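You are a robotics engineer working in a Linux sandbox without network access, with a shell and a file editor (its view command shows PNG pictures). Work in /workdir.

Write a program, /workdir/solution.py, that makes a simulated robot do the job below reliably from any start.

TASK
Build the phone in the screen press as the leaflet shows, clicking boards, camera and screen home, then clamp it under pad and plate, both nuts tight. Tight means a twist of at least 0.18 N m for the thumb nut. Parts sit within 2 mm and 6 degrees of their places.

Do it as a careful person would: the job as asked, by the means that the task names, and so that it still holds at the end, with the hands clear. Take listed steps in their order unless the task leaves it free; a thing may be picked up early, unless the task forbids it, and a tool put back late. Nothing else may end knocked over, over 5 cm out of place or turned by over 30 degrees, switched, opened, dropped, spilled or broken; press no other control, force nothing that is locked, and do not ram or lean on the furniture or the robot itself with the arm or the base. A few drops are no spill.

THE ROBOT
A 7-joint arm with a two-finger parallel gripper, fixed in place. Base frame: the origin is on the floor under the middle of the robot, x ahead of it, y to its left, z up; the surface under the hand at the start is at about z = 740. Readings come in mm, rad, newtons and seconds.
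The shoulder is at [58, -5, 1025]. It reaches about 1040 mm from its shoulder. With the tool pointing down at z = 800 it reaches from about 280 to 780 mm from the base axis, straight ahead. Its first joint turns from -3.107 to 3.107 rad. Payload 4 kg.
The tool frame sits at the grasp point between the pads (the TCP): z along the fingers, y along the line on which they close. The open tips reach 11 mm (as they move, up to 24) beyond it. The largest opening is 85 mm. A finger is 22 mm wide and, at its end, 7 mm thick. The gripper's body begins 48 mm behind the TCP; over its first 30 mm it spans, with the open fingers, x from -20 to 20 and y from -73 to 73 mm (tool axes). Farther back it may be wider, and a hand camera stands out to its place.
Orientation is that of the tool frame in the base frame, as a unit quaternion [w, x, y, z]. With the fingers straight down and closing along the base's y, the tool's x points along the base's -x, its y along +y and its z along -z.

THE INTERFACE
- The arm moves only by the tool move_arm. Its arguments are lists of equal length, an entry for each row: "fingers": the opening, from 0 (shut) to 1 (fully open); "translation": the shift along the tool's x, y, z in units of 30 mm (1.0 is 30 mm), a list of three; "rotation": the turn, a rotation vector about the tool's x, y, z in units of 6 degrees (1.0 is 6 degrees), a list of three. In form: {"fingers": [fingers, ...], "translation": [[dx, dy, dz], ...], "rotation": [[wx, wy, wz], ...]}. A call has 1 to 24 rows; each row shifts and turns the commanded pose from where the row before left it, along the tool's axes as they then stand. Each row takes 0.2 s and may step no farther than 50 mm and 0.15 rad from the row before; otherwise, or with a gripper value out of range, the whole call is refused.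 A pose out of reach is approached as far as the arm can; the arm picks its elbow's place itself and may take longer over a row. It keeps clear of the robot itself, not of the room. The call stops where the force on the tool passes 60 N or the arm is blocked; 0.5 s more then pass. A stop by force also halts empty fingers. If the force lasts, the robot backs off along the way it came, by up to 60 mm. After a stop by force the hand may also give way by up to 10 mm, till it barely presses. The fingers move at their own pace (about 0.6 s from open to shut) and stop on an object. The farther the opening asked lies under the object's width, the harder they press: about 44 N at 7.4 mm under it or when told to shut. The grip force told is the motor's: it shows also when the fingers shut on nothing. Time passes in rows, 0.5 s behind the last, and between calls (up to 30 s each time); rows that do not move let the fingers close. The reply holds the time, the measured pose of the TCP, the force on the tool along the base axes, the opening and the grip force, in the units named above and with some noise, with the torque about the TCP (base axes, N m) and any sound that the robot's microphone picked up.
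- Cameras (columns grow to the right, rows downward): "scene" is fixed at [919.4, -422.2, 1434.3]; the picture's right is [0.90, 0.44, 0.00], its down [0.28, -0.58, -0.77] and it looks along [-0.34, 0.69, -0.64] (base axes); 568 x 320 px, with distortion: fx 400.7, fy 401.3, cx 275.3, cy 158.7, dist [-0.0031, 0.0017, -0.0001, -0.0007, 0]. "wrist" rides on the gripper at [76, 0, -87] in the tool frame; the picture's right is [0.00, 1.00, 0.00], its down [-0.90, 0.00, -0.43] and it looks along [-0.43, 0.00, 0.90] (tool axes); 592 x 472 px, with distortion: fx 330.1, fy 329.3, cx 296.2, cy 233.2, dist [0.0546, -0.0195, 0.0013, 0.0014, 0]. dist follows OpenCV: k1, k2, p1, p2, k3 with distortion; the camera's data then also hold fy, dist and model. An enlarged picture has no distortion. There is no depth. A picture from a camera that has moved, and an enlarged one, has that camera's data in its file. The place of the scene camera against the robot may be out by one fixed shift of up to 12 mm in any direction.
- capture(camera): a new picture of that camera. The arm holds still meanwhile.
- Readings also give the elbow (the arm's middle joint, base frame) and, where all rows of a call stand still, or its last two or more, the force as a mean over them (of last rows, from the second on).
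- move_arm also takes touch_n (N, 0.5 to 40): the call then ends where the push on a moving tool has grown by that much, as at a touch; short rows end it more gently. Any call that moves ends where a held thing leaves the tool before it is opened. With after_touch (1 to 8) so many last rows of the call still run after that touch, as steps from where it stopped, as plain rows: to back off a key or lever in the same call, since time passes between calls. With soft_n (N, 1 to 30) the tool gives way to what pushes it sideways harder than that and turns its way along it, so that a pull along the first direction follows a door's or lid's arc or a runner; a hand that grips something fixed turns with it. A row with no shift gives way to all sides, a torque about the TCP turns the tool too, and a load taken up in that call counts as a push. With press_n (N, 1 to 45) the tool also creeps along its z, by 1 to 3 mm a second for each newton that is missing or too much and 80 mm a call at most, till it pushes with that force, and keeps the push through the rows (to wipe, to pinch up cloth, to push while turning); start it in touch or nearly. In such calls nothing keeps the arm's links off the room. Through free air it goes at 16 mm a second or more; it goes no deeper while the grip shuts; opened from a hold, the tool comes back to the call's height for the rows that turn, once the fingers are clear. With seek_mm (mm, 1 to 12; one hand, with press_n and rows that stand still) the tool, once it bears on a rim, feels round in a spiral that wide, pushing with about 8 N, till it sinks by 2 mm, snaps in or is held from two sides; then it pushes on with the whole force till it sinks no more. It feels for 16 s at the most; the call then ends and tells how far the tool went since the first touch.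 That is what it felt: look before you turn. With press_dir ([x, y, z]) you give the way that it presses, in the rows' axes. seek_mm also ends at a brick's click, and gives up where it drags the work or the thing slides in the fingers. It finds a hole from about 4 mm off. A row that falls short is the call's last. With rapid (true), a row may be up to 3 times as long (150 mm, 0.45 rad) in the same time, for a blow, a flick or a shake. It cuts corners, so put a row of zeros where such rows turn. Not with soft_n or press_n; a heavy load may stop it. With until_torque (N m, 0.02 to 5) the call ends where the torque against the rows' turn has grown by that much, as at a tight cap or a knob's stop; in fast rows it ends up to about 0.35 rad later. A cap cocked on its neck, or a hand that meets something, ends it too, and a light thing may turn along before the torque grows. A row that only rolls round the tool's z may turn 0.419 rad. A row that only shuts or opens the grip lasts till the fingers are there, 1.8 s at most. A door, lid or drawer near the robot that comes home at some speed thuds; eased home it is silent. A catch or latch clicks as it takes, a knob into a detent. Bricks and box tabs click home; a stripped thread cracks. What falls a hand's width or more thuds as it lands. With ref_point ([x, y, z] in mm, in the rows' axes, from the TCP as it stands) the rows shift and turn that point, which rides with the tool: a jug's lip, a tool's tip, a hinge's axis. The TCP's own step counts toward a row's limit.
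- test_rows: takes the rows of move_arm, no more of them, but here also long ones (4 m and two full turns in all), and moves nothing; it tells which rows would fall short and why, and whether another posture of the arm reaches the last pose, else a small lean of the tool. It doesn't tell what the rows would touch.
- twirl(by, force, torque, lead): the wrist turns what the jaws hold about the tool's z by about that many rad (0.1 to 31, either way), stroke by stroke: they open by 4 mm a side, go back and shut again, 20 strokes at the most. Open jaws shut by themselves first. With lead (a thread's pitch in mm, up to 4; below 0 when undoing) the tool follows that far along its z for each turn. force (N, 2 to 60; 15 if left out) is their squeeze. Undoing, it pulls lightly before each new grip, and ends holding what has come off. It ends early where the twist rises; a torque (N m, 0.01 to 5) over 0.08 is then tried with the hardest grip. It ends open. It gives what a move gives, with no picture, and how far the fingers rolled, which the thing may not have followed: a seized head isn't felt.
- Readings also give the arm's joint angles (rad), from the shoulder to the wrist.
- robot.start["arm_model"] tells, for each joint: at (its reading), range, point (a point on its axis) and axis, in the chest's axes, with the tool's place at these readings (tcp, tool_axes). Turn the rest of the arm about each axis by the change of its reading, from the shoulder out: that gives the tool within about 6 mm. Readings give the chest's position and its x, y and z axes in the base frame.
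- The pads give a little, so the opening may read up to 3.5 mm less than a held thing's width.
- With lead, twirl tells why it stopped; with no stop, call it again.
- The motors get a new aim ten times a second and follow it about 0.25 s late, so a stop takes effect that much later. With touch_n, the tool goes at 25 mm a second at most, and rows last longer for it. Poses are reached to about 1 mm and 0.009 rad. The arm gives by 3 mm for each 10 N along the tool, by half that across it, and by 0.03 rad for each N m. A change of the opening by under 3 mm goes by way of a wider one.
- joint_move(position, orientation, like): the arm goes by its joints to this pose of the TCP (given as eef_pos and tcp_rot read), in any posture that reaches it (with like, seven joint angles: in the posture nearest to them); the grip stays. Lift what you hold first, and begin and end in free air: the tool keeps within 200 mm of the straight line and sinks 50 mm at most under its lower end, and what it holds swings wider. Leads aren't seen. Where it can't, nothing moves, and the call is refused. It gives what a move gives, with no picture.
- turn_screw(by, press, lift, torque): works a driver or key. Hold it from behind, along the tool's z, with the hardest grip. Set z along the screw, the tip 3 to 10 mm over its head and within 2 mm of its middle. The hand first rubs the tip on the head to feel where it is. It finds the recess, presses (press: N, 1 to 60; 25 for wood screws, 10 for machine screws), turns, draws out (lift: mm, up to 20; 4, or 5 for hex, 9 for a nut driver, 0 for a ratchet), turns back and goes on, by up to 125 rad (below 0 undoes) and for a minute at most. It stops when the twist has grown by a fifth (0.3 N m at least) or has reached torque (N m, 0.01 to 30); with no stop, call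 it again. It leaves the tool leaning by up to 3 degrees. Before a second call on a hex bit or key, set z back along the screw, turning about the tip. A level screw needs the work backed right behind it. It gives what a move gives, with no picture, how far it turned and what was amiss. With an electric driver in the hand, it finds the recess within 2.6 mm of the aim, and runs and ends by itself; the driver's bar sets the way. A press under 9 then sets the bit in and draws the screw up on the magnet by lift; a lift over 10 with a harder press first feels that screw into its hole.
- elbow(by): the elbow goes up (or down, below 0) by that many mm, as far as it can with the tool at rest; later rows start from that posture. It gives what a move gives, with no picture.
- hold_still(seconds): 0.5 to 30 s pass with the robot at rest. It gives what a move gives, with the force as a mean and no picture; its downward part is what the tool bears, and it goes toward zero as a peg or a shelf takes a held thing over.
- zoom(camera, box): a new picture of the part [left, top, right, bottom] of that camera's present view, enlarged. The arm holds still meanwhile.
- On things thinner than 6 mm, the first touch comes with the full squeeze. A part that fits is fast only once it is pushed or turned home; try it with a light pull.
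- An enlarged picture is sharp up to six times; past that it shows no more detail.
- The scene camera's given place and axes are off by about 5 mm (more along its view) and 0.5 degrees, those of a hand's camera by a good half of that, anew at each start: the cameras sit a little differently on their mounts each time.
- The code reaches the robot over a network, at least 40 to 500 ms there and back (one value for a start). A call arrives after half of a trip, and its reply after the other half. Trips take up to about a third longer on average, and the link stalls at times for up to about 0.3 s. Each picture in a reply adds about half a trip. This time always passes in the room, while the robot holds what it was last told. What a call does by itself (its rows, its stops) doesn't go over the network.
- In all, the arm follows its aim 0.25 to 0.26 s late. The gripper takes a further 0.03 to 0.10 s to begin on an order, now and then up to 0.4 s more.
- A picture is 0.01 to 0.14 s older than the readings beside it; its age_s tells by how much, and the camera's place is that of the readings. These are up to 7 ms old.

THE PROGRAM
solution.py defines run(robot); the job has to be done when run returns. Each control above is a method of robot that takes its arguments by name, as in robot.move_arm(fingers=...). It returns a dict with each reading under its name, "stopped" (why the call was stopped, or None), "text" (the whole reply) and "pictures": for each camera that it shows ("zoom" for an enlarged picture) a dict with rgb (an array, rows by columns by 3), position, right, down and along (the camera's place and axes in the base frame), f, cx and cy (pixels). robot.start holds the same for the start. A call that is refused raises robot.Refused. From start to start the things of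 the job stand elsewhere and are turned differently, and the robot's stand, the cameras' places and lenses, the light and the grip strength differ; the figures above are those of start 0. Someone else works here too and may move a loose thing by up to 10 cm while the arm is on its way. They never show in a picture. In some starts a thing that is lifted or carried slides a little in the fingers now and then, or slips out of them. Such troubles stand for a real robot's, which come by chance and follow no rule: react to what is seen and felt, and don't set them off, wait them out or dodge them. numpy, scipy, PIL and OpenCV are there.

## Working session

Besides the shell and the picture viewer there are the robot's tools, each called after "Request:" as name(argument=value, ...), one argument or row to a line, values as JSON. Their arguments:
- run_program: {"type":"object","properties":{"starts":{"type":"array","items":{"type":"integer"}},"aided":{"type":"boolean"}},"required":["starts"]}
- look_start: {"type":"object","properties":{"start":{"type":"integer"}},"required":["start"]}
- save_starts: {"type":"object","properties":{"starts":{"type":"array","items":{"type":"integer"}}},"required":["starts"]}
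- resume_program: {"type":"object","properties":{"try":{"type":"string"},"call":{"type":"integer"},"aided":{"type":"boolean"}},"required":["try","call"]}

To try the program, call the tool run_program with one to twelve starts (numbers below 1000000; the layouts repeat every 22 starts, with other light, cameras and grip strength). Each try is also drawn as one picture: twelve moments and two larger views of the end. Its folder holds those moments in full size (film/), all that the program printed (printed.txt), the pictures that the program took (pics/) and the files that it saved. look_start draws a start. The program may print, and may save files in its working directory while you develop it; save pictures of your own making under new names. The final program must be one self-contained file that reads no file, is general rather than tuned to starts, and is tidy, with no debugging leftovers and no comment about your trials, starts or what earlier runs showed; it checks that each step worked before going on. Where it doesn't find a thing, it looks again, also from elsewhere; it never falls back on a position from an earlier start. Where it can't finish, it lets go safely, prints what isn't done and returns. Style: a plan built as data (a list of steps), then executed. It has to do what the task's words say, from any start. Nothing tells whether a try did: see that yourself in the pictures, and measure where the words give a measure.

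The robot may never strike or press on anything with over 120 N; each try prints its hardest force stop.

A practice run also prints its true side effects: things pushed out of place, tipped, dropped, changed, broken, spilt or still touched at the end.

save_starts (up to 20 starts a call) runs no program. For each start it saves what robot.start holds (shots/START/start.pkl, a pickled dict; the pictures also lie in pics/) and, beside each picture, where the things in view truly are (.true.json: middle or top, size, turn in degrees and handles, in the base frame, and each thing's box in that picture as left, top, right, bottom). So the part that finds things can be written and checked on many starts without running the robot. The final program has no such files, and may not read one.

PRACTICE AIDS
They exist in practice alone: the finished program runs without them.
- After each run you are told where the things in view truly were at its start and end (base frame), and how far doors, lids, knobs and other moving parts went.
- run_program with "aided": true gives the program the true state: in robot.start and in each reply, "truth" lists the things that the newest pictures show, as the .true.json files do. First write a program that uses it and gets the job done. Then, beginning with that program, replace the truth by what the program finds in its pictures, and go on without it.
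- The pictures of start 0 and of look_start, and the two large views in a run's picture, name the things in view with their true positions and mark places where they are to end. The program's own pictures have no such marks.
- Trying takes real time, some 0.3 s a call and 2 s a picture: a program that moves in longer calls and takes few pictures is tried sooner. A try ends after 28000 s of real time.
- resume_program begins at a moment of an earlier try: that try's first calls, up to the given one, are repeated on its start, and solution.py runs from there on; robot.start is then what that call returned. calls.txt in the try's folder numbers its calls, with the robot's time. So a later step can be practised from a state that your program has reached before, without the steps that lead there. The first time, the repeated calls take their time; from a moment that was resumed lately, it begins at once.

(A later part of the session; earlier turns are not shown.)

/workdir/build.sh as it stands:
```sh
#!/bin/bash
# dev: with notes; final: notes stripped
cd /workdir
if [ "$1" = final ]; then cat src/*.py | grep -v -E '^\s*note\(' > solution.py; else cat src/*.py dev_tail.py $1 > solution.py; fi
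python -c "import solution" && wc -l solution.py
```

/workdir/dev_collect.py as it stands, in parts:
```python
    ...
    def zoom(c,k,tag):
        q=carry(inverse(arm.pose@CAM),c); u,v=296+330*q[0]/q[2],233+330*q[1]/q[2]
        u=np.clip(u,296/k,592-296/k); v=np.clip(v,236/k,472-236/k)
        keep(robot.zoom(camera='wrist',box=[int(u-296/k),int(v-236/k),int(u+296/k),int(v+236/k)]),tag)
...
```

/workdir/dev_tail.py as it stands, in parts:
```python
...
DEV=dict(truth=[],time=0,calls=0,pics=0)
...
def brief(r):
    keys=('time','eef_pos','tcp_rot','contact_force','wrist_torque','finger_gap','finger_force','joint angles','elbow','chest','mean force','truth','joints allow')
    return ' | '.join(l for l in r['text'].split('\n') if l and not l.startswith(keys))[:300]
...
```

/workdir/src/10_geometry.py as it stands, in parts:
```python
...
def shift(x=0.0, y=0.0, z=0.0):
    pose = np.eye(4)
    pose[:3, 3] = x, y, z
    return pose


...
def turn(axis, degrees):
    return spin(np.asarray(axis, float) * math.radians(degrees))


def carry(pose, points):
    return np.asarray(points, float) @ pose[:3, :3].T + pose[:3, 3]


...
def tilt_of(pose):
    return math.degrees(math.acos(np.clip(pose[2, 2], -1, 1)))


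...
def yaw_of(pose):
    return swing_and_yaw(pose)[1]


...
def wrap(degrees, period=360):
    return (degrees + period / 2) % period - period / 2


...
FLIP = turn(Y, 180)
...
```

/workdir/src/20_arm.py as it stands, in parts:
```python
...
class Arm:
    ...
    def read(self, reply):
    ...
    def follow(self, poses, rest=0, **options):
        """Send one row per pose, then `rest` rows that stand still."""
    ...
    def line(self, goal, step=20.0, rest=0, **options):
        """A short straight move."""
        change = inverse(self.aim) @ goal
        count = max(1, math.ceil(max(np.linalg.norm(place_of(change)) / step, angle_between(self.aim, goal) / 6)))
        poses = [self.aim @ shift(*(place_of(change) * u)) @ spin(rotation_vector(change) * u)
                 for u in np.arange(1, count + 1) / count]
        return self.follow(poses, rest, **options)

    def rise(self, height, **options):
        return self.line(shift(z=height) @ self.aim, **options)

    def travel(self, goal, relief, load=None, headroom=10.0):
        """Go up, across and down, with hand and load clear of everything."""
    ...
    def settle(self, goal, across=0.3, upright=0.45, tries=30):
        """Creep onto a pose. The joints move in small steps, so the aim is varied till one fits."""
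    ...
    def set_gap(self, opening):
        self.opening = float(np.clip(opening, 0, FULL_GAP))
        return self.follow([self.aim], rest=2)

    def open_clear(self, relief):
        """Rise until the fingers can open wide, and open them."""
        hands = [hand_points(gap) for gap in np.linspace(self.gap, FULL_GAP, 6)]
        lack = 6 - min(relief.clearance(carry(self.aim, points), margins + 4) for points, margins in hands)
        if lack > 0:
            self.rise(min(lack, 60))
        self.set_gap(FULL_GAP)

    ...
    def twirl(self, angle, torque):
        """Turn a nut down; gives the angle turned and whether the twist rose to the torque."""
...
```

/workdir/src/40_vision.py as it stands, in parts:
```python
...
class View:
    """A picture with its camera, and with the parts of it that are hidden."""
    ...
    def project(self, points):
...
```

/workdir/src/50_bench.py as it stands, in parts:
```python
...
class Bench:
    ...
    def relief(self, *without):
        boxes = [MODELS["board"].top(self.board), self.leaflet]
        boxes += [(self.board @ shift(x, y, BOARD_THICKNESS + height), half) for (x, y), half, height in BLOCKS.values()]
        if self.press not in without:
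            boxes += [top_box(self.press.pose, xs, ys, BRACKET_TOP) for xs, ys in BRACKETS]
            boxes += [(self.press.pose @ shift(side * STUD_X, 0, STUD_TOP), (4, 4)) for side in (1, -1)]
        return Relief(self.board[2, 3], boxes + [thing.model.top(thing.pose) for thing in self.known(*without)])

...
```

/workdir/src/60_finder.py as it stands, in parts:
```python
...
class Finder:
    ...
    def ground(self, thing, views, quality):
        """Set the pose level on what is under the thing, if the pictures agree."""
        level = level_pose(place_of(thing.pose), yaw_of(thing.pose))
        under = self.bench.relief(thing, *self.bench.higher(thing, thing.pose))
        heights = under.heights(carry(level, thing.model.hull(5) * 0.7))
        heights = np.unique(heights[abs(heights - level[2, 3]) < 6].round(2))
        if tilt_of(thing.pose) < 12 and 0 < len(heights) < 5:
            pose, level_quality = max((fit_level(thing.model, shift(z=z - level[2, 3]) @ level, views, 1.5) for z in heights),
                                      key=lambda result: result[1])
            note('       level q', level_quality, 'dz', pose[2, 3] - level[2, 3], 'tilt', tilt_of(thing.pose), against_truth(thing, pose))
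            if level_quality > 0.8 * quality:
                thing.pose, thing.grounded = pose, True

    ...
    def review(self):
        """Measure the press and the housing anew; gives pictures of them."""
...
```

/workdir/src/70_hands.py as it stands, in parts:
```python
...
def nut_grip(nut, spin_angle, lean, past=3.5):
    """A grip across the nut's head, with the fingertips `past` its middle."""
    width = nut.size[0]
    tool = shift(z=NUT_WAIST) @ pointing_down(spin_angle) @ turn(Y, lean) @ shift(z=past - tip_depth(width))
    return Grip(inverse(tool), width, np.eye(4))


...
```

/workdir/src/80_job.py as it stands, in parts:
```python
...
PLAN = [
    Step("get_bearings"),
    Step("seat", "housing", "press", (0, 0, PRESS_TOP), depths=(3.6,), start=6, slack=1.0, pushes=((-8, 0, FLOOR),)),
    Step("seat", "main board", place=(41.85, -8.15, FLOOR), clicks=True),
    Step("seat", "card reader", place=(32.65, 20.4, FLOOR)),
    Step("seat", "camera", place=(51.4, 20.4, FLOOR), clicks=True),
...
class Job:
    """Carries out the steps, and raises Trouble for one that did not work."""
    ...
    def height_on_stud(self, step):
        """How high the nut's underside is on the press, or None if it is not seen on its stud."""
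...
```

```bash
cd /workdir
python - <<'E'
import re
p='src/60_finder.py'; s=open(p).read()
s=s.replace("""            if level_quality > 0.8 * quality:
                thing.pose""","""            close = tilt_of(thing.pose) < 4 and abs(pose[2, 3] - level[2, 3]) < 1.6
            if level_quality > (0.5 if close else 0.85) * quality:
                thing.pose""")
open(p,'w').write(s)
E
cat > x_tight.py <<'E'

def state(r): return f"pos {np.array(r['eef_pos'])} F {np.array(r.get('mean force',r['contact_force']))} T {np.array(r['wrist_torque'])} gap {r['finger_gap']} ff {r['finger_force']} t {r['time']:.0f} | {brief(r)[:150]}"
def side_pics(job,tag):
    robot=job.eyes.robot
    v=View(robot.start['pictures']['scene']); p=v.project(carry(job.bench.press.pose,[(0,0,30)]))[0]
    robot.zoom(camera='scene',box=[int(p[0]-55),int(p[1]-40),int(p[0]+55),int(p[1]+40)])
    print('   pic',tag,DEV['calls'],[(t['name'],t['centre'],t['tilt']) for t in DEV['truth'] if t['name'] in('phone housing','new screen','foam pad','pressure plate','screen press','thumb nut')])
def x_tighten(self,step):
    arm=self.arm; robot=arm.robot
    mode=int(round(robot.start['eef_pos'][0]*10))%3
    print('MODE',mode)
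    steps=[s for s in PLAN if s.action=='run_down']
    side_pics(self,'before')
    for torque in ((0.08,0.16,0.25,0.25) if mode==0 else (0.06,0.14,0.24,0.24)):
        for s in steps:
            nut=self.things[s.thing]; grip=nut_grip(nut.model,0,0)
            total=0
            for stroke in range(4):
                tool=grip.tool(nut.pose@turn(Z,-90+(0 if mode==0 else 70)))
                arm.set_gap(grip.opening+2)
                if stroke==0:
                    arm.travel(shift(z=14)@tool,self.bench.relief(),headroom=4)
                    arm.line(tool,touch_n=5)
                else: arm.line(tool)
                arm.settle(tool,across=0.3)
                print(nut.name,torque,'at',state(arm.follow([arm.aim],rest=2)))
                if mode==0:
                    r=arm.read(robot.twirl(by=12,force=20,lead=1.0,torque=torque)); arm.aim=arm.pose
                    print('   twirl',state(r))
                    if 'still held' in r['text']:
                        print('   still',state(robot.hold_still(seconds=1))); side_pics(self,'off')
                    break
                r=arm.set_gap(0 if mode==1 else 20); print('   shut',state(r))
                done=False
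                if mode==1:
                    row=[]
                    for k in range(14):
                        r=arm.follow([arm.aim@turn(Z,10)@shift(z=10/360)],rest=2); total+=10
                        row.append(f"{r['wrist_torque'][2]:.2f}/{arm.force[2]:.0f}/{np.hypot(*arm.force[:2]):.0f}")
                        if r['wrist_torque'][2]>torque: done=True; break
                    print('   ',' '.join(row))
                else:
                    y0=yaw_of(arm.pose@FLIP); a=arm.aim
                    r=arm.follow([a@turn(Z,6*k)@shift(z=6*k/360) for k in range(1,25)],until_torque=torque)
                    total+=wrap(y0-yaw_of(arm.pose@FLIP)); done=bool(r['stopped'])
                    print('   roll',round(total),state(r))
                print('   after',total,state(arm.follow([arm.aim],rest=2)))
                if done: break
            print('   open',state(arm.set_gap(40)))
            nut.pose=shift(z=-total/360)@nut.pose
            arm.rise(20)
    self.arm.open_clear(self.bench.relief())
    self.finder.review()
    for s in steps: self.height_on_stud(s)
    side_pics(self,'after')
Job.tighten=x_tighten
E
./build.sh x_tight.py; python - <<'E'
import pickle
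for s in range(10):
    try:
        st=pickle.load(open(f'/workdir/shots/{s}/start.pkl','rb')); print(s,st['eef_pos'],int(round(st['eef_pos'][0]*10))%3)
    except Exception as e: print(s,e)
E
```

```text
2076 solution.py
0 [540.2, 59.8, 992.4] 2
1 [475.7, 30.5, 1072.3] 2
2 [227.1, 400.0, 1043.8] 0
3 [239.1, 392.7, 1066.1] 0
4 [451.3, 87.0, 1033.5] 1
5 [445.6, 311.2, 989.3] 1
6 [170.5, 427.0, 1082.2] 1
7 [283.1, 331.8, 1021.6] 2
8 [472.7, 88.6, 1064.3] 2
9 [403.6, -273.7, 1098.2] 1
```

```bash
cd /workdir && sed -i "s/if r\['wrist_torque'\]\[2\]>torque/if abs(r['wrist_torque'][2])>torque/" x_tight.py && ./build.sh x_tight.py
```

```text
2076 solution.py
```

Request:
run_program(
  starts=[1,2,3,5,6,7,8,9],
  aided=true,
)

```text
start 1: the program ran to its end; ended at 621 s after 472 calls; force stops 0; side effects: none; picture: runs/019_start1/film.png
truly, at the start (base frame, mm): phone housing middle [248.0, 372.0, 749.0], turned -119.0 degrees; card reader middle [651.0, 7.0, 756.0], turned -45.0 degrees; loudspeaker middle [636.0, 99.0, 756.0], turned -45.0 degrees; vibration motor middle [672.0, 64.0, 756.0], turned -45.0 degrees; phone battery middle [386.0, 383.0, 758.0], turned 82.0 degrees; foam pad middle [841.0, 84.0, 749.0], turned -72.0 degrees; pressure plate middle [484.0, 180.0, 757.0], turned -45.0 degrees; main board middle [366.0, 505.0, 748.0], turned 7.0 degrees; charging board middle [580.0, 78.0, 756.0], turned -45.0 degrees; selfie camera middle [615.0, 42.0, 756.0], turned -45.0 degrees; new screen middle [404.0, 390.0, 753.0], turned -45.0 degrees; thumb nut middle [523.0, 14.0, 748.0], turned 129.0 degrees; thumb nut middle [466.0, 76.0, 748.0], turned 127.0 degrees; blue job board middle [548.0, 244.0, 746.0], turned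 -45.0 degrees; screen press middle [576.0, 272.0, 773.0], turned -45.0 degrees
truly, at the end (base frame, mm): phone housing middle [576.0, 272.0, 769.0], turned -45.0 degrees; card reader middle [613.0, 264.0, 771.0], turned -45.0 degrees; loudspeaker middle [636.0, 99.0, 756.0], turned -45.0 degrees; vibration motor middle [672.0, 64.0, 756.0], turned -45.0 degrees; phone battery middle [386.0, 383.0, 758.0], turned 82.0 degrees; foam pad middle [841.0, 84.0, 749.0], turned -72.0 degrees; pressure plate middle [484.0, 180.0, 757.0], turned -45.0 degrees; main board middle [599.0, 237.0, 771.0], turned -46.0 degrees; charging board middle [542.0, 309.0, 771.0], turned -46.0 degrees; selfie camera middle [627.0, 251.0, 772.0], turned -44.0 degrees; new screen middle [405.0, 390.0, 753.0], turned -45.0 degrees; thumb nut middle [523.0, 14.0, 748.0], turned 129.0 degrees; thumb nut middle [466.0, 76.0, 748.0], turned 127.0 degrees; blue job board middle [548.0, 244.0, 746.0], turned -45.0 degrees; screen press middle [576.0, 272.0, 773.0], turned -45.0 degrees; screen leaflet middle [795.0, 438.0, 873.0], turned -59.0 degrees
-0 tilt 0/0
  look card reader q 0.77 err [-1.   0.8 -1. ] yaw 0 tilt 2/0
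       level q 0.54 dz 3.96 tilt 1.54 err [-1.4  2.3  2.9] yaw 0 tilt 0/0
seat (card reader): there is no way to grip the card reader
== seat (card reader) t=486 calls=415 pics=88
  look card reader q 0.86 err [-1.2 -0.2 -1.9] yaw 0 tilt 4/0
       level q 0.33 dz 4.82 tilt 3.54 err [-3.3 -0.   2.9] yaw 1 tilt 0/0
  look camera q 0.85 err [-1.3  0.2 -2.3] yaw -1 tilt 3/0
       level q 0.32 dz 5.21 tilt 2.7 err [-2.3  1.1  2.9] yaw 0 tilt 0/0
  look card reader q 0.87 err [-1.   0.1 -0.5] yaw 0 tilt 2/0
       level q 0.66 dz 3.47 tilt 2.15 err [ 0.7 -0.1  2.9] yaw 0 tilt 0/0
seat (card reader): there is no way to grip the card reader
== seat (card reader) t=520 calls=428 pics=94
  look card reader q 0.86 err [-1.3  0.6 -0.8] yaw 0 tilt 2/0
       level q 0.7 dz 3.7 tilt 1.92 err [0.5 0.3 2.9] yaw 0 tilt 0/0
  look camera q 0.86 err [-0.4  0.3  0.1] yaw -0 tilt 1/0
       level q 0.47 dz 2.87 tilt 1.02 err [-0.6  1.6  2.9] yaw -0 tilt 0/0
  look card reader q 0.85 err [-0.8  0.7 -0.3] yaw 0 tilt 1/0
       level q 0.63 dz 3.26 tilt 1.47 err [0.7 0.4 2.9] yaw 0 tilt 0/0
seat (card reader): there is no way to grip the card reader
== seat (card reader) t=555 calls=441 pics=100
  look card reader q 0.86 err [-1.1  0.5 -0.5] yaw 0 tilt 3/0
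       level q 0.64 dz 3.4 tilt 3.43 err [0.7 0.3 2.9] yaw 0 tilt 0/0
  look camera q 0.86 err [-0.5  0.6 -0.3] yaw -0 tilt 1/0
       level q 0.48 dz 3.18 tilt 1.19 err [-0.6  2.1  2.9] yaw -1 tilt 0/0
  look card reader q 0.83 err [-0.8  0.3  0. ] yaw 0 tilt 2/0
       level q 0.61 dz 2.93 tilt 2.37 err [0.7 0.3 2.9] yaw 0 tilt 0/0
seat (card reader): there is no way to grip the card reader
== seat (card reader) t=592 calls=454 pics=106
  look card reader q 0.86 err [-1.2  0.3 -1.1] yaw 0 tilt 3/0
       level q 0.62 dz 4.06 tilt 2.9 err [-1.3  2.2  2.9] yaw 0 tilt 0/0
  look camera q 0.82 err [0.  0.6 1.1] yaw -0 tilt 1/0
       level q 0.58 dz 1.83 tilt 1.12 err [0.9 0.5 2.9] yaw -1 tilt 0/0
  aside camera to [146.  60.   6.] yaw -90.0 tilt 0.0
  pick camera q 0.84 moved [ 0.51  0.96 -0.  ] skew 0.0 slant 14.02 cost 5.37
    ! 468 heard: pop
   closed 11.1 1.4 [-0.37 -0.   -0.45] [ 1.01 -0.56  0.98]
seat (card reader): the camera is not in the fingers
Not done: seat (card reader), seat (camera), seat (motor), seat (speaker), seat (battery), seat (screen), seat (pad), seat (plate), run down (nut 1), run down (nut 2), tighten
t=620 calls=472 pics=111

start 2: the program ran to its end; ended at 992 s after 830 calls; force stops 0; side effects: none; picture: runs/019_start2/film.png
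truly, at the start (base frame, mm): phone housing middle [467.0, 453.0, 749.0], turned -45.0 degrees; card reader middle [651.0, 7.0, 756.0], turned -45.0 degrees; loudspeaker middle [636.0, 99.0, 756.0], turned -45.0 degrees; vibration motor middle [672.0, 64.0, 756.0], turned -45.0 degrees; phone battery middle [392.0, 468.0, 756.0], turned -115.0 degrees; foam pad middle [854.0, 124.0, 750.0], turned 1.0 degrees; pressure plate middle [484.0, 180.0, 757.0], turned -45.0 degrees; main board middle [447.0, 358.0, 758.0], turned -164.0 degrees; charging board middle [580.0, 78.0, 756.0], turned -45.0 degrees; selfie camera middle [615.0, 42.0, 756.0], turned -45.0 degrees; new screen middle [404.0, 390.0, 753.0], turned -45.0 degrees; thumb nut middle [598.0, 7.0, 754.0], turned -149.0 degrees; thumb nut middle [678.0, 320.0, 752.0], turned -14.0 degrees
truly, at the end (base frame, mm): phone housing middle [577.0, 272.0, 769.0], turned -45.0 degrees; card reader middle [614.0, 263.0, 771.0], turned -45.0 degrees; loudspeaker middle [528.0, 293.0, 771.0], turned -45.0 degrees; vibration motor middle [556.0, 322.0, 771.0], turned -45.0 degrees; phone battery middle [704.0, 154.0, 749.0], turned -138.0 degrees; foam pad middle [855.0, 124.0, 750.0], turned 1.0 degrees; pressure plate middle [485.0, 180.0, 757.0], turned -45.0 degrees; main board middle [601.0, 236.0, 771.0], turned -45.0 degrees; charging board middle [543.0, 308.0, 771.0], turned -44.0 degrees; selfie camera middle [628.0, 250.0, 771.0], turned -43.0 degrees; new screen middle [405.0, 390.0, 753.0], turned -45.0 degrees; thumb nut middle [599.0, 7.0, 754.0], turned -149.0 degrees; thumb nut middle [678.0, 321.0, 751.0], turned -14.0 degrees; blue job board middle [548.0, 244.0, 746.0], turned -45.0 degrees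; screen press middle [577.0, 272.0, 773.0], turned -45.0 degrees; screen leaflet middle [725.0, 508.0, 873.0], turned -45.0 degrees
q 0.35 moved [ 0.98 -0.59 -0.  ] skew 0.0 slant 0.0 cost 0.0
   closed 50.0 0.6 [0.15 0.   3.52] [-0.15  0.38  3.45]
seat (battery): the battery is not in the fingers
== seat (battery) t=843 calls=720 pics=127
  look battery q 0.93 err [-0.2 -3.9 -0.3] yaw -1 tilt 1/0
       level q 0.86 dz -0.05 tilt 0.55 err [-0.1 -4.  -0.4] yaw -1 tilt 0/0
  pick battery q 0.34 moved [ 0.35 -0.49  0.  ] skew 0.0 slant 0.0 cost 0.0
   closed 49.9 0.1 [0.16 0.   3.62] [0.12 0.31 3.35]
seat (battery): the battery is not in the fingers
== seat (battery) t=862 calls=736 pics=130
  look battery q 0.9 err [-0.9 -3.6 -0.9] yaw -0 tilt 0/0
       level q 0.76 dz 0.52 tilt 0.41 err [-0.8 -3.4 -0.4] yaw -0 tilt 0/0
  pick battery q 0.35 moved [ 0.76 -0.74  0.  ] skew 0.0 slant 0.0 cost 0.0
   closed 54.5 18.1 [-0.65 -0.   -0.07] [-0.53  0.04  1.48]
   gauge q 0.66 [-6.04 -0.15 -0.   -0.22 -0.02 -0.03] err [-1.7  2.   0.2] yaw 0 tilt 0/0
   base housing q 0.46 [ 1.02 -0.79 -0.03] lack 1.25
   down [ 0.24 -0.67  4.56] slack 1.85 [-0.3 -0.7 -0.4]
   ring [1.31 1.2  3.94] [ 0.4 -0.8  3. ]
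   ring [1.52 1.56 3.94] [ 1.1 -0.9  4.5]
   touch [ 0.55 -0.07  3.6 ] [ 0.47 -0.04  3.02] 3
   rub [-0.19  1.05  3.4 ] [-1.3 -0.3  2.6] 3
   rub [-0.59 -1.25  3.3 ] [-2.3 -0.8  3. ] 3
   push [-0.31 -1.09  3.3 ] [-2.21 -1.34  8.67] 3
seat (battery): the battery does not lie flat in its place
== seat (battery) t=922 calls=784 pics=135
  look battery q 0.53 err [-0.2 -3.   3.9] yaw -0 tilt 3/5
       level q 0.26 dz -2.93 tilt 2.68 err [-0.6 -3.3  0.9] yaw -2 tilt 0/5
  aside battery to [170.  40.   6.] yaw -90.0 tilt 0.0
  pick battery q 0.22 moved [-0.26 -0.78 -0.  ] skew 0.0 slant 2.68 cost 0.0
   closed 54.3 15.4 [-0.57 -0.    0.15] [-0.02  0.    0.02]
  look battery q 0.89 err [ 0.1 -3.4  0.3] yaw 0 tilt 0/0
       level q 0.76 dz -0.62 tilt 0.36 err [-0.3 -3.5 -0.4] yaw 0 tilt 0/0
  pick battery q 0.1 moved [-1.12 -0.54 -0.  ] skew 0.0 slant 0.0 cost 0.0
seat (battery): the battery is no longer where it was seen
== seat (battery) t=962 calls=812 pics=141
  look battery q 0.94 err [-0.3 -3.6 -0.5] yaw 0 tilt 0/0
       level q 0.92 dz 0.17 tilt 0.28 err [-0.3 -3.5 -0.4] yaw 0 tilt 0/0
  pick battery q 0.1 moved [-0.8  -0.82 -0.  ] skew 0.0 slant 0.0 cost 0.0
   closed 49.8 0.5 [0.19 0.   3.53] [ 0.03 -0.51  3.54]
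seat (battery): the battery is not in the fingers
Not done: seat (battery), seat (screen), seat (pad), seat (plate), run down (nut 1), run down (nut 2), tighten
t=992 calls=830 pics=144

start 3: the program ran to its end; ended at 1581 s after 989 calls; force stops 0; side effects: none; picture: runs/019_start3/film.png
truly, at the start (base frame, mm): phone housing middle [467.0, 453.0, 749.0], turned -45.0 degrees; card reader middle [651.0, 7.0, 756.0], turned -45.0 degrees; loudspeaker middle [636.0, 99.0, 756.0], turned -45.0 degrees; vibration motor middle [672.0, 64.0, 756.0], turned -45.0 degrees; phone battery middle [407.0, 428.0, 758.0], turned 169.0 degrees; foam pad middle [747.0, 184.0, 750.0], turned 111.0 degrees; pressure plate middle [484.0, 180.0, 757.0], turned -45.0 degrees; main board middle [309.0, 270.0, 747.0], turned 163.0 degrees; charging board middle [580.0, 78.0, 756.0], turned -45.0 degrees; selfie camera middle [615.0, 42.0, 756.0], turned -45.0 degrees; new screen middle [404.0, 390.0, 753.0], turned -45.0 degrees; thumb nut middle [414.0, 128.0, 748.0], turned -112.0 degrees; thumb nut middle [612.0, -63.0, 748.0], turned -162.0 degrees
truly, at the end (base frame, mm): phone housing middle [576.0, 272.0, 769.0], turned -45.0 degrees; foam pad middle [576.0, 273.0, 780.0], turned 135.0 degrees; pressure plate middle [576.0, 272.0, 788.0], turned -45.0 degrees; new screen middle [576.0, 272.0, 774.0], turned -45.0 degrees; thumb nut middle [634.0, 214.0, 801.0], turned 102.0 degrees; thumb nut middle [519.0, 330.0, 800.0], turned 146.0 degrees; blue job board middle [548.0, 244.0, 746.0], turned -45.0 degrees; screen press middle [577.0, 272.0, 773.0], turned -45.0 degrees; screen leaflet middle [759.0, 475.0, 873.0], turned -59.0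 degrees
reen', [576.0, 272.0, 774.0], 0), ('thumb nut', [634.0, 214.0, 801.0], 0), ('thumb nut', [519.0, 330.0, 800.0], 0), ('screen press', [577.0, 272.0, 773.0], 0)]
   open pos [634.4 214.  824.3] F [-0.23  0.14 -0.19] T [-0.01  0.03  0.02] gap 39.9 ff 0.0 t 1496 | 
nut 1 0.25 at pos [518.7 329.4 823. ] F [-0.05 -0.15 -0.24] T [0.01 0.01 0.04] gap 36.0 ff 0.1 t 1518 | 
   twirl pos [518.2 330.  823.2] F [-0.5  0.8 -0.3] T [-0.12 -0.1  -0.02] gap 24.9 ff 36.9 t 1522 | fingers rolled: 0.192 | strokes: 1 | stopped: it has come off its thread and is still held
   still pos [518.2 330.  823.2] F [-0.28  0.01 -0.1 ] T [ 0.03  0.05 -0.02] gap 24.9 ff 36.8 t 1523 | 
   pic off 940 [('phone housing', [576.0, 272.0, 769.0], 0), ('foam pad', [576.0, 273.0, 780.0], 0), ('pressure plate', [576.0, 272.0, 788.0], 0), ('new screen', [576.0, 272.0, 774.0], 0), ('thumb nut', [634.0, 214.0, 801.0], 0), ('thumb nut', [519.0, 330.0, 800.0], 0), ('screen press', [577.0, 272.0, 773.0], 0)]
   open pos [518.2 330.  823.3] F [-0.09  0.06  0.19] T [ 0.    0.03 -0.01] gap 40.1 ff 0.0 t 1525 | 
nut 2 0.25 at pos [634.7 213.6 824.2] F [-0.02 -0.13  0.23] T [ 0.    0.   -0.02] gap 35.9 ff 0.1 t 1553 | 
   twirl pos [634.4 214.2 824.7] F [-0.3  0.7 -0.4] T [0.03 0.   0.01] gap 24.7 ff 36.9 t 1557 | fingers rolled: 0.192 | strokes: 1 | stopped: it has come off its thread and is still held
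   still pos [634.4 214.2 824.7] F [-0.51  0.2   0.28] T [-0.01  0.   -0.01] gap 24.7 ff 36.2 t 1558 | 
   pic off 970 [('phone housing', [576.0, 272.0, 769.0], 0), ('foam pad', [576.0, 273.0, 780.0], 0), ('pressure plate', [576.0, 272.0, 788.0], 0), ('new screen', [576.0, 272.0, 774.0], 0), ('thumb nut', [634.0, 214.0, 801.0], 0), ('thumb nut', [519.0, 330.0, 800.0], 0), ('screen press', [577.0, 272.0, 773.0], 0)]
   open pos [634.4 214.2 824.8] F [ 0.09 -0.01  0.3 ] T [-0.03 -0.01  0.04] gap 40.1 ff 0.0 t 1560 | 
  review press q 0.75 [ 0.11  0.06 -0.    0.   -0.   -0.13]
   nut on stud q 0.63 [-81.86  -0.13   0.42] 0.63 err [ 0.2 -0.5  0.6] yaw 0 tilt 1/0
   nut on stud q 0.64 [82.03  0.23  1.1 ] 0.27 err [ 1.  -0.4  0.3] yaw 0 tilt 0/0
   pic after 986 [('phone housing', [576.0, 272.0, 769.0], 0), ('foam pad', [576.0, 273.0, 780.0], 0), ('pressure plate', [576.0, 272.0, 788.0], 0), ('new screen', [576.0, 272.0, 774.0], 0), ('thumb nut', [634.0, 214.0, 801.0], 0), ('thumb nut', [519.0, 330.0, 800.0], 0), ('screen press', [577.0, 272.0, 773.0], 0)]
The phone is built and clamped.
t=1581 calls=989 pics=161

start 5: the program ran to its end; ended at 488 s after 435 calls; force stops 0; side effects: none; picture: runs/019_start5/film.png
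truly, at the start (base frame, mm): phone housing middle [254.0, 563.0, 746.0], turned 40.0 degrees; card reader middle [651.0, 149.0, 756.0], turned -45.0 degrees; loudspeaker middle [636.0, 240.0, 756.0], turned -45.0 degrees; vibration motor middle [672.0, 205.0, 756.0], turned -45.0 degrees; phone battery middle [425.0, 549.0, 758.0], turned -61.0 degrees; foam pad middle [813.0, 204.0, 749.0], turned -141.0 degrees; pressure plate middle [484.0, 322.0, 757.0], turned -45.0 degrees; main board middle [685.0, 309.0, 749.0], turned -53.0 degrees; charging board middle [580.0, 219.0, 756.0], turned -45.0 degrees; selfie camera middle [615.0, 184.0, 756.0], turned -45.0 degrees; new screen middle [404.0, 532.0, 753.0], turned -45.0 degrees; thumb nut middle [853.0, 345.0, 748.0], turned -103.0 degrees; thumb nut middle [717.0, 346.0, 754.0], turned 46.0 degrees; blue job board middle [548.0, 385.0, 746.0], turned -45.0 degrees; screen press middle [576.0, 414.0, 773.0], turned -45.0 degrees; screen leaflet middle [711.0, 635.0, 873.0], turned -43.0 degrees
truly, at the end (base frame, mm): phone housing middle [576.0, 414.0, 769.0], turned -45.0 degrees; card reader middle [614.0, 406.0, 771.0], turned -45.0 degrees; loudspeaker middle [636.0, 240.0, 756.0], turned -45.0 degrees; vibration motor middle [587.0, 417.0, 771.0], turned -122.0 degrees; phone battery middle [425.0, 549.0, 758.0], turned -61.0 degrees; foam pad middle [813.0, 204.0, 749.0], turned -140.0 degrees; pressure plate middle [484.0, 322.0, 757.0], turned -45.0 degrees; main board middle [600.0, 378.0, 771.0], turned -46.0 degrees; charging board middle [542.0, 450.0, 771.0], turned -45.0 degrees; selfie camera middle [627.0, 392.0, 771.0], turned -45.0 degrees; new screen middle [404.0, 532.0, 753.0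], turned -45.0 degrees; thumb nut middle [853.0, 345.0, 748.0], turned -103.0 degrees; thumb nut middle [717.0, 347.0, 754.0], turned 46.0 degrees; blue job board middle [548.0, 385.0, 746.0], turned -45.0 degrees; screen press middle [576.0, 414.0, 773.0], turned -45.0 degrees; screen leaflet middle [711.0, 635.0, 873.0], turned -43.0 degrees
 far along as the tool got
   touch [-0.43  0.22  0.19] [0.16 0.23 2.36] 3
   push [-0.7  -0.12  0.09] [0.37 0.25 7.27] 3
  review press q 0.7 [ 0.02 -0.14  0.   -0.   -0.   -0.06]
   check housing q 0.76 [-0.67  0.05 -0.1 ]
   check charging board q 0.68 [ 0.12 -0.04 -0.22]
== seat (motor) t=388 calls=365 pics=75
  look motor q 0.9 err [-0.   0.7 -0.3] yaw 0 tilt 1/0
       level q 0.86 dz -0.18 tilt 1.08 err [ 0.   0.7 -0.5] yaw 0 tilt 0/0
  pick motor q 0.85 moved [-0.14  0.1  -0.  ] skew 0.0 slant 0.0 cost 2.1
   closed 19.2 14.7 [-0.07 -0.    0.26] [-0.01 -0.03 -0.05]
    ! 380 stopped in row 13: the held thing left the tool; the commanded pose is now the measured one
seat (motor): the arm was stopped on its way: stopped in row 13: the held thing left the tool; the commanded pose is now the measured one
== seat (motor) t=406 calls=381 pics=78
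  look motor q 0.27 err [ 0.8  6.4 -1.7] yaw 84 tilt 8/180
  look motor q 0.46 err [2.4 3.6 1.1] yaw 0 tilt 7/180
       level q 0.35 dz 1.74 tilt 7.26 err [2.9 3.8 2.8] yaw -0 tilt 0/180
  aside motor to [150.  16.   6.] yaw 180.0 tilt 0.0
  pick motor q 0.35 moved [1.89 0.71 0.  ] skew 0.0 slant 8.11 cost 3.5
   closed 13.5 0.1 [-0.52 -0.    0.59] [0.04 0.08 0.56]
seat (motor): the motor is not in the fingers
== seat (motor) t=431 calls=403 pics=83
  look motor q 0.52 err [0.1 1.6 0.1] yaw -1 tilt 10/180
       level q 0.38 dz 2.72 tilt 9.56 err [0.7 2.5 2.8] yaw -0 tilt 0/180
  aside motor to [150.  16.   6.] yaw 180.0 tilt 0.0
  pick motor q 0.63 moved [-0.01 -0.22  0.  ] skew 0.0 slant 5.57 cost 4.6
   closed 13.4 0.4 [-0.29  0.    0.68] [0.22 0.07 0.99]
seat (motor): the motor is not in the fingers
== seat (motor) t=449 calls=416 pics=86
  look motor q 0.51 err [ 0.8  1.  -0.3] yaw -2 tilt 5/180
       level q 0.36 dz 3.17 tilt 4.57 err [0.8 1.6 2.8] yaw 1 tilt 0/180
seat (motor): there is no way to grip the motor
== seat (motor) t=464 calls=422 pics=88
  look motor q 0.64 err [ 0.5  0.8 -1.2] yaw -0 tilt 1/180
       level q 0.45 dz 4.08 tilt 1.37 err [1.2 2.3 2.8] yaw -0 tilt 0/180
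seat (motor): there is no way to grip the motor
== seat (motor) t=474 calls=427 pics=90
  look motor q 0.62 err [ 0.3  0.8 -1.6] yaw 0 tilt 2/180
       level q 0.4 dz 4.41 tilt 1.9 err [0.9 2.3 2.8] yaw -0 tilt 0/180
seat (motor): there is no way to grip the motor
Not done: seat (motor), seat (speaker), seat (battery), seat (screen), seat (pad), seat (plate), run down (nut 1), run down (nut 2), tighten
t=488 calls=435 pics=92

start 6: the program ran to its end; ended at 2024 s after 1110 calls; force stops 0; side effects: none; picture: runs/019_start6/film.png
truly, at the start (base frame, mm): phone housing middle [502.0, 559.0, 749.0], turned -45.0 degrees; card reader middle [686.0, 113.0, 756.0], turned -45.0 degrees; loudspeaker middle [672.0, 205.0, 756.0], turned -45.0 degrees; vibration motor middle [707.0, 170.0, 756.0], turned -45.0 degrees; phone battery middle [356.0, 349.0, 746.0], turned 109.0 degrees; foam pad middle [854.0, 256.0, 750.0], turned -137.0 degrees; pressure plate middle [520.0, 286.0, 757.0], turned -45.0 degrees; main board middle [490.0, 612.0, 754.0], turned -74.0 degrees; charging board middle [615.0, 184.0, 756.0], turned -45.0 degrees; selfie camera middle [651.0, 148.0, 756.0], turned -45.0 degrees; new screen middle [440.0, 496.0, 753.0], turned -45.0 degrees; thumb nut middle [709.0, 17.0, 752.0], turned -166.0 degrees; thumb nut middle [672.0, 455.0, 754.0], turned 1.0 degrees
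truly, at the end (base frame, mm): phone housing middle [611.0, 379.0, 769.0], turned -45.0 degrees; foam pad middle [611.0, 379.0, 780.0], turned 135.0 degrees; pressure plate middle [612.0, 379.0, 788.0], turned -45.0 degrees; new screen middle [611.0, 379.0, 773.0], turned -45.0 degrees; thumb nut middle [669.0, 320.0, 800.0], turned 103.0 degrees; thumb nut middle [554.0, 437.0, 800.0], turned 84.0 degrees; blue job board middle [583.0, 350.0, 746.0], turned -45.0 degrees; screen press middle [611.0, 378.0, 773.0], turned -45.0 degrees; screen leaflet middle [776.0, 551.0, 873.0], turned -45.0 degrees
.1 823.8] F [ 0.33 -0.36  0.23] T [-0.15 -0.01  0.28] gap 26.3 ff 34.8 t 1889 | 
   open pos [669.4 320.1 823.8] F [-0.13  0.07 -0.16] T [ 0.01 -0.03 -0.02] gap 40.2 ff 0.1 t 1891 | 
nut 1 0.24 at pos [553.4 436.4 823.3] F [ 0.01 -0.24  0.06] T [ 0.02 -0.01  0.04] gap 36.4 ff 0.2 t 1913 | 
   shut pos [553.8 436.6 823.4] F [1.08 0.49 0.06] T [-0.09  0.12 -0.09] gap 25.8 ff 34.3 t 1914 | 
    0.26/1/1
   after 10 pos [553.7 436.7 823.3] F [0.15 0.31 0.32] T [ 0.03 -0.19  0.29] gap 25.0 ff 34.8 t 1918 | 
   open pos [553.7 436.6 823.3] F [-0.3   0.3   0.01] T [0.01 0.   0.  ] gap 40.3 ff 0.1 t 1919 | 
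nut 2 0.24 at pos [669.6 320.2 823.1] F [-0.11 -0.07 -0.03] T [ 0.02  0.   -0.01] gap 36.3 ff 0.0 t 1940 | 
   shut pos [669.3 319.7 823.7] F [-1.51 -1.6   1.24] T [-0.02 -0.18  0.09] gap 26.4 ff 34.5 t 1942 | 
    0.28/1/3
   after 10 pos [669.3 320.  823.5] F [-2.87 -1.33  0.76] T [-0.01 -0.1   0.25] gap 26.7 ff 34.9 t 1945 | 
   open pos [670.1 320.3 823.7] F [-0.42  0.06 -0.03] T [ 0.03  0.02 -0.01] gap 39.7 ff 0.0 t 1947 | 
nut 1 0.24 at pos [553.9 436.4 823.2] F [-0.05  0.36  0.1 ] T [ 0.    0.03 -0.01] gap 36.6 ff 0.1 t 1973 | 
   shut pos [553.9 436.4 823.2] F [-0.33 -0.32  0.29] T [-0.15  0.18 -0.12] gap 25.7 ff 34.3 t 1975 | 
    0.32/1/2
   after 10 pos [553.8 436.3 823. ] F [2.84 1.23 1.39] T [0.02 0.13 0.21] gap 25.2 ff 34.3 t 1978 | 
   open pos [553.7 436.2 822.6] F [0.47 0.18 0.04] T [ 0.   -0.04 -0.01] gap 40.4 ff 0.0 t 1980 | 
nut 2 0.24 at pos [669.5 320.5 823.2] F [ 0.08 -0.1   0.34] T [ 0.02 -0.02  0.02] gap 36.4 ff 0.1 t 1991 | 
   shut pos [668.9 320.3 823.3] F [-1.57 -1.02  0.8 ] T [-0.06  0.1   0.05] gap 26.4 ff 34.6 t 1993 | 
    0.30/1/3
   after 10 pos [669.3 319.4 823.2] F [-3.04 -1.41  0.43] T [-0.12  0.23  0.21] gap 26.9 ff 35.2 t 1996 | 
   open pos [670.1 320.2 823.3] F [-0.73 -0.38  0.09] T [ 0.   -0.03  0.02] gap 40.2 ff 0.0 t 1998 | 
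  review press q 0.74 [-0.7   0.09  0.   -0.    0.   -0.3 ]
   nut on stud q 0.62 [-81.83   0.12   0.01] 0.68 err [-0.3 -0.5  0.1] yaw 0 tilt 1/0
   nut on stud q 0.61 [82.06  0.26  0.37] 0.34 err [0.1 0.2 0.5] yaw 0 tilt 0/0
   pic after 1107 [('phone housing', [611.0, 379.0, 769.0], 0), ('foam pad', [611.0, 379.0, 780.0], 0), ('pressure plate', [612.0, 379.0, 788.0], 0), ('new screen', [611.0, 379.0, 773.0], 0), ('thumb nut', [669.0, 320.0, 800.0], 0), ('thumb nut', [554.0, 437.0, 800.0], 0), ('screen press', [611.0, 378.0, 773.0], 0)]
The phone is built and clamped.
t=2023 calls=1110 pics=179

start 7: the program ran to its end; ended at 1572 s after 1060 calls; force stops 0; side effects: none; picture: runs/019_start7/film.png
truly, at the start (base frame, mm): phone housing middle [396.0, 594.0, 749.0], turned -45.0 degrees; card reader middle [580.0, 148.0, 756.0], turned -45.0 degrees; loudspeaker middle [566.0, 240.0, 756.0], turned -45.0 degrees; vibration motor middle [601.0, 205.0, 756.0], turned -45.0 degrees; phone battery middle [374.0, 262.0, 746.0], turned 48.0 degrees; foam pad middle [562.0, 64.0, 744.0], turned 138.0 degrees; pressure plate middle [414.0, 322.0, 757.0], turned -45.0 degrees; main board middle [447.0, 580.0, 754.0], turned 22.0 degrees; charging board middle [509.0, 219.0, 756.0], turned -45.0 degrees; selfie camera middle [544.0, 184.0, 756.0], turned -45.0 degrees; new screen middle [334.0, 532.0, 753.0], turned -45.0 degrees; thumb nut middle [564.0, 494.0, 754.0], turned 113.0 degrees; thumb nut middle [707.0, 142.0, 748.0], turned -94.0 degrees; blue job board middle [477.0, 385.0, 746.0], turned -45.0 degrees; screen press middle [506.0, 414.0, 773.0], turned -45.0 degrees
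truly, at the end (base frame, mm): phone housing middle [505.0, 413.0, 769.0], turned -45.0 degrees; foam pad middle [506.0, 414.0, 780.0], turned 135.0 degrees; pressure plate middle [506.0, 413.0, 788.0], turned -45.0 degrees; new screen middle [505.0, 413.0, 773.0], turned -45.0 degrees; thumb nut middle [563.0, 356.0, 800.0], turned 68.0 degrees; thumb nut middle [447.0, 472.0, 800.0], turned 107.0 degrees; blue job board middle [477.0, 385.0, 746.0], turned -45.0 degrees; screen press middle [505.0, 413.0, 773.0], turned -45.0 degrees; screen leaflet middle [673.0, 633.0, 873.0], turned -57.0 degrees
ll 15 pos [563.2 356.1 823.2] F [-0.6  0.8  0.2] T [ 0.   -0.08  0.07] gap 25.2 ff 17.7 t 1509 | stopped in row 4: the torque grew by the amount asked; the commanded pose is now the measured one
   after 15.437219620702535 pos [563.2 356.  823.2] F [-0.18  0.45  0.54] T [0.06 0.04 0.06] gap 25.2 ff 17.0 t 1511 | 
   open pos [563.3 356.  823.2] F [-0.1   0.11  0.35] T [-0.03  0.    0.01] gap 39.3 ff 0.0 t 1512 | 
nut 1 0.24 at pos [446.6 471.2 822.1] F [0.2  0.06 0.26] T [-0.02  0.01  0.  ] gap 36.8 ff 0.1 t 1524 | 
   shut pos [447.4 471.4 822.4] F [0.9  0.73 0.45] T [ 0.09 -0.17  0.02] gap 26.9 ff 25.5 t 1526 | 
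    ! 1019 stopped in row 8: the torque grew by the amount asked; the commanded pose is now the measured one
   roll 34 pos [447.3 471.5 822.2] F [-0.3  0.1 -0.4] T [-0.03 -0.03  0.04] gap 25.7 ff 17.9 t 1528 | stopped in row 8: the torque grew by the amount asked; the commanded pose is now the measured one
   after 34.24959736072793 pos [447.4 471.5 822.2] F [-0.37 -0.76  0.26] T [-0.03 -0.08  0.17] gap 25.7 ff 17.9 t 1530 | 
   open pos [447.4 471.5 822.3] F [-0.03 -0.35  0.2 ] T [ 0.03 -0.01  0.03] gap 40.2 ff 0.0 t 1531 | 
nut 2 0.24 at pos [563.2 355.  823.9] F [-0.19 -0.02 -0.33] T [-0.04  0.03  0.02] gap 36.7 ff 0.1 t 1548 | 
   shut pos [563.5 355.1 824. ] F [0.25 0.02 0.22] T [-0.08  0.14 -0.08] gap 26.5 ff 25.8 t 1549 | 
    ! 1040 stopped in row 6: the torque grew by the amount asked; the commanded pose is now the measured one
   roll 26 pos [563.2 355.3 823.8] F [ 0.6 -0.2 -0.2] T [-0.02 -0.11  0.1 ] gap 25.2 ff 17.2 t 1551 | stopped in row 6: the torque grew by the amount asked; the commanded pose is now the measured one
   after 25.722393943442995 pos [563.2 355.3 823.8] F [0.09 0.17 0.51] T [ 0.   -0.12  0.02] gap 25.2 ff 18.0 t 1552 | 
   open pos [563.2 355.3 823.8] F [-0.07  0.01 -0.17] T [ 0.   -0.02  0.  ] gap 40.5 ff 0.0 t 1554 | 
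  review press q 0.71 [-0.26 -0.48  0.   -0.    0.   -0.04]
   nut on stud q 0.59 [-82.05   0.05   0.04] 0.84 err [ 0.1 -0.7  0.1] yaw 0 tilt 1/0
   nut on stud q 0.64 [81.99 -0.4  -0.37] 0.79 err [-0.3 -1.  -0.3] yaw 0 tilt 1/0
   pic after 1057 [('phone housing', [505.0, 413.0, 769.0], 0), ('foam pad', [506.0, 414.0, 780.0], 0), ('pressure plate', [506.0, 413.0, 788.0], 0), ('new screen', [505.0, 413.0, 773.0], 0), ('thumb nut', [563.0, 356.0, 800.0], 0), ('thumb nut', [447.0, 472.0, 800.0], 0), ('screen press', [505.0, 413.0, 773.0], 0)]
The phone is built and clamped.
t=1572 calls=1060 pics=212

start 8: the program ran to its end; ended at 1477 s after 933 calls; force stops 0; side effects: none; picture: runs/019_start8/film.png
truly, at the start (base frame, mm): phone housing middle [248.0, 370.0, 743.0], turned -44.0 degrees; card reader middle [615.0, 113.0, 756.0], turned -45.0 degrees; loudspeaker middle [601.0, 205.0, 756.0], turned -45.0 degrees; vibration motor middle [636.0, 170.0, 756.0], turned -45.0 degrees; phone battery middle [273.0, 545.0, 749.0], turned -66.0 degrees; foam pad middle [697.0, 280.0, 750.0], turned 83.0 degrees; pressure plate middle [449.0, 286.0, 757.0], turned -45.0 degrees; main board middle [364.0, 420.0, 753.0], turned -59.0 degrees; charging board middle [544.0, 184.0, 756.0], turned -45.0 degrees; selfie camera middle [580.0, 148.0, 756.0], turned -45.0 degrees; new screen middle [370.0, 496.0, 753.0], turned -45.0 degrees; thumb nut middle [814.0, 306.0, 748.0], turned -99.0 degrees; thumb nut middle [481.0, 137.0, 748.0], turned -174.0 degrees; blue job board middle [513.0, 350.0, 746.0], turned -45.0 degrees; screen press middle [541.0, 378.0, 773.0], turned -45.0 degrees
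truly, at the end (base frame, mm): phone housing middle [541.0, 378.0, 769.0], turned -45.0 degrees; foam pad middle [540.0, 379.0, 780.0], turned 135.0 degrees; pressure plate middle [540.0, 378.0, 788.0], turned -45.0 degrees; new screen middle [541.0, 378.0, 774.0], turned -45.0 degrees; thumb nut middle [483.0, 436.0, 800.0], turned 133.0 degrees; thumb nut middle [599.0, 320.0, 800.0], turned 167.0 degrees; blue job board middle [513.0, 350.0, 746.0], turned -45.0 degrees; screen press middle [541.0, 378.0, 773.0], turned -45.0 degrees; screen leaflet middle [704.0, 605.0, 873.0], turned -40.0 degrees
roll 16 pos [599.  319.8 823.5] F [-1.2  0.1  0.8] T [0.01 0.05 0.03] gap 25.0 ff 17.5 t 1415 | stopped in row 4: the torque grew by the amount asked; the commanded pose is now the measured one
   after 16.396535413209506 pos [599.  319.8 823.5] F [-0.43  0.    0.06] T [ 0.    0.14 -0.05] gap 25.0 ff 18.4 t 1416 | 
   open pos [599.  319.8 823.5] F [-0.13 -0.09  0.03] T [0.05 0.01 0.  ] gap 40.1 ff 0.1 t 1418 | 
nut 1 0.24 at pos [482.2 436.  823.3] F [ 0.05 -0.18 -0.33] T [ 0.01 -0.02 -0.04] gap 36.7 ff 0.1 t 1438 | 
   shut pos [483.  436.6 823.6] F [1.67 1.31 0.1 ] T [ 0.   -0.01 -0.06] gap 25.6 ff 22.9 t 1439 | 
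    ! 902 stopped in row 3: the torque grew by the amount asked; the commanded pose is now the measured one
   roll 5 pos [482.8 436.8 823.6] F [ 0.2 -0.4  1.5] T [-0.05 -0.14  0.15] gap 25.3 ff 21.3 t 1440 | stopped in row 3: the torque grew by the amount asked; the commanded pose is now the measured one
   after 5.117586984145305 pos [482.8 436.8 823.6] F [-0.12 -0.8   0.29] T [ 0.05 -0.06  0.08] gap 25.3 ff 20.9 t 1442 | 
   open pos [482.8 436.8 823.6] F [-0.04 -0.08  0.09] T [-0.01 -0.05  0.  ] gap 40.5 ff 0.0 t 1443 | 
nut 2 0.24 at pos [598.8 319.4 823.2] F [ 0.1   0.01 -0.01] T [-0.04  0.01  0.02] gap 36.5 ff 0.0 t 1451 | 
   shut pos [598.9 319.4 823.3] F [1.13 0.71 0.09] T [-0.03  0.05 -0.06] gap 26.9 ff 23.7 t 1453 | 
    ! 913 stopped in row 4: the torque grew by the amount asked; the commanded pose is now the measured one
   roll 16 pos [598.8 318.9 823.3] F [ 0.3 -0.6 -0.2] T [-0.07 -0.03 -0.03] gap 25.1 ff 17.6 t 1455 | stopped in row 4: the torque grew by the amount asked; the commanded pose is now the measured one
   after 15.828232293876823 pos [598.9 319.  823.3] F [ 0.81 -0.75  0.46] T [ 0.01  0.09 -0.01] gap 25.1 ff 18.0 t 1456 | 
   open pos [598.8 319.  823.3] F [ 0.17 -0.31  0.07] T [ 0.02  0.01 -0.01] gap 40.4 ff 0.2 t 1457 | 
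  review press q 0.73 [-0.28 -0.18 -0.    0.   -0.   -0.12]
   nut on stud q 0.61 [-81.82   0.46   0.4 ] 0.26 err [-0.2 -0.2  0.6] yaw 0 tilt 0/0
   nut on stud q 0.65 [82.18  0.14  0.57] 0.28 err [-0.7 -0.6  0.8] yaw 0 tilt 0/0
   pic after 930 [('phone housing', [541.0, 378.0, 769.0], 0), ('foam pad', [540.0, 379.0, 780.0], 0), ('pressure plate', [540.0, 378.0, 788.0], 0), ('new screen', [541.0, 378.0, 774.0], 0), ('thumb nut', [483.0, 436.0, 800.0], 0), ('thumb nut', [599.0, 320.0, 800.0], 0), ('screen press', [541.0, 378.0, 773.0], 0)]
The phone is built and clamped.
t=1477 calls=933 pics=164

start 9: the program ran to its end; ended at 2077 s after 1355 calls; force stops 0; side effects: none; picture: runs/019_start9/film.png
truly, at the start (base frame, mm): phone housing middle [502.0, 417.0, 749.0], turned -45.0 degrees; card reader middle [686.0, -28.0, 756.0], turned -45.0 degrees; loudspeaker middle [672.0, 64.0, 756.0], turned -45.0 degrees; vibration motor middle [707.0, 28.0, 756.0], turned -45.0 degrees; phone battery middle [342.0, 392.0, 749.0], turned 8.0 degrees; foam pad middle [806.0, 120.0, 750.0], turned -45.0 degrees; pressure plate middle [520.0, 145.0, 757.0], turned -45.0 degrees; main board middle [481.0, 401.0, 753.0], turned 57.0 degrees; charging board middle [615.0, 42.0, 756.0], turned -45.0 degrees; selfie camera middle [651.0, 7.0, 756.0], turned -45.0 degrees; new screen middle [440.0, 355.0, 753.0], turned -45.0 degrees; thumb nut middle [871.0, 49.0, 751.0], turned 56.0 degrees; thumb nut middle [822.0, -56.0, 748.0], turned 166.0 degrees
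truly, at the end (base frame, mm): phone housing middle [612.0, 237.0, 769.0], turned -45.0 degrees; foam pad middle [626.0, 223.0, 780.0], turned -45.0 degrees; pressure plate middle [612.0, 235.0, 788.0], turned -45.0 degrees; new screen middle [612.0, 237.0, 773.0], turned -45.0 degrees; thumb nut middle [670.0, 178.0, 800.0], turned 74.0 degrees; thumb nut middle [554.0, 295.0, 800.0], turned 103.0 degrees; blue job board middle [584.0, 208.0, 746.0], turned -45.0 degrees; screen press middle [612.0, 237.0, 773.0], turned -45.0 degrees; screen leaflet middle [829.0, 396.0, 873.0], turned -40.0 degrees
 
   open pos [553.8 295.1 823.2] F [-0.07 -0.6   0.27] T [-0.01  0.01  0.02] gap 40.5 ff 0.0 t 1937 | 
nut 2 0.24 at pos [669.5 178.4 822.5] F [-0.06 -0.04  0.07] T [ 0.02  0.04 -0.02] gap 36.3 ff 0.1 t 1957 | 
   shut pos [669.8 178.6 822.8] F [0.62 0.25 0.25] T [ 0.03 -0.06  0.07] gap 26.8 ff 24.1 t 1959 | 
    0.10/0/3 -0.06/0/1 0.18/0/2 0.29/1/3
   after 40 pos [669.8 179.1 822.7] F [2.61 1.62 1.35] T [0.   0.06 0.11] gap 25.1 ff 23.8 t 1966 | 
   open pos [669.5 178.6 822.4] F [ 0.04  0.24 -0.06] T [ 0.   -0.01  0.  ] gap 40.4 ff 0.0 t 1967 | 
nut 1 0.24 at pos [553.8 294.  823.2] F [-0.01  0.12 -0.39] T [0. 0. 0.] gap 36.4 ff 0.0 t 1977 | 
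   shut pos [554.4 294.3 823.4] F [1.33 0.73 0.13] T [ 0.07 -0.18 -0.01] gap 26.8 ff 23.7 t 1978 | 
    0.10/0/4 0.02/0/3 0.20/1/2 0.16/-0/1 0.25/-0/0
   after 50 pos [553.4 293.3 823. ] F [0.22 0.28 0.12] T [0.06 0.   0.03] gap 26.6 ff 24.2 t 1987 | 
   open pos [553.5 293.4 823.7] F [ 0.11  0.04 -0.34] T [ 0.03  0.03 -0.02] gap 40.2 ff 0.0 t 1988 | 
nut 2 0.24 at pos [669.5 178.  823.2] F [-0.02 -0.15  0.14] T [ 0.   -0.01  0.01] gap 36.9 ff 0.0 t 2007 | 
   shut pos [669.8 178.1 823.3] F [0.7  0.14 0.29] T [0.02 0.05 0.07] gap 26.0 ff 23.5 t 2008 | 
    0.18/-0/3 0.13/0/1 0.00/2/2 0.16/2/2 0.20/1/1 0.16/0/0 0.21/0/1 0.14/1/2 0.07/0/1 0.05/0/0 0.17/0/1 0.16/0/0 0.18/0/1 0.09/1/0
   after 140 pos [669.5 178.5 823. ] F [0.2  0.16 0.58] T [-0.06  0.05  0.05] gap 25.4 ff 23.7 t 2029 | 
nut 2 0.24 at pos [669.8 178.1 823. ] F [-0.14 -0.17  0.03] T [ 0.   -0.01  0.  ] gap 36.6 ff 0.0 t 2047 | 
   shut pos [669.8 178.  823.1] F [-0.62  0.02 -0.28] T [-0.01  0.06 -0.07] gap 25.3 ff 23.4 t 2049 | 
    0.10/-0/0 0.28/0/0
   after 160 pos [669.7 177.8 823. ] F [ 0.01 -0.05  0.4 ] T [-0.01  0.05  0.09] gap 25.3 ff 23.6 t 2053 | 
   open pos [669.7 177.8 823.1] F [-0.07 -0.1   0.04] T [-0.04  0.03 -0.01] gap 40.5 ff 0.1 t 2055 | 
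  review press q 0.73 [-0.85  0.17 -0.    0.   -0.   -0.08]
   nut on stud q 0.58 [-81.8    0.4    0.15] 1.08 err [ 0.1 -0.2  0.3] yaw 0 tilt 1/0
   nut on stud q 0.63 [81.68 -0.15 -0.43] 0.72 err [-0.8  0.6 -0.3] yaw 0 tilt 1/0
   pic after 1352 [('phone housing', [612.0, 237.0, 769.0], 0), ('foam pad', [626.0, 223.0, 780.0], 0), ('pressure plate', [612.0, 235.0, 788.0], 0), ('new screen', [612.0, 237.0, 773.0], 0), ('thumb nut', [670.0, 178.0, 800.0], 0), ('thumb nut', [554.0, 295.0, 800.0], 0), ('screen press', [612.0, 237.0, 773.0], 0)]
The phone is built and clamped.
t=2077 calls=1355 pics=197
```

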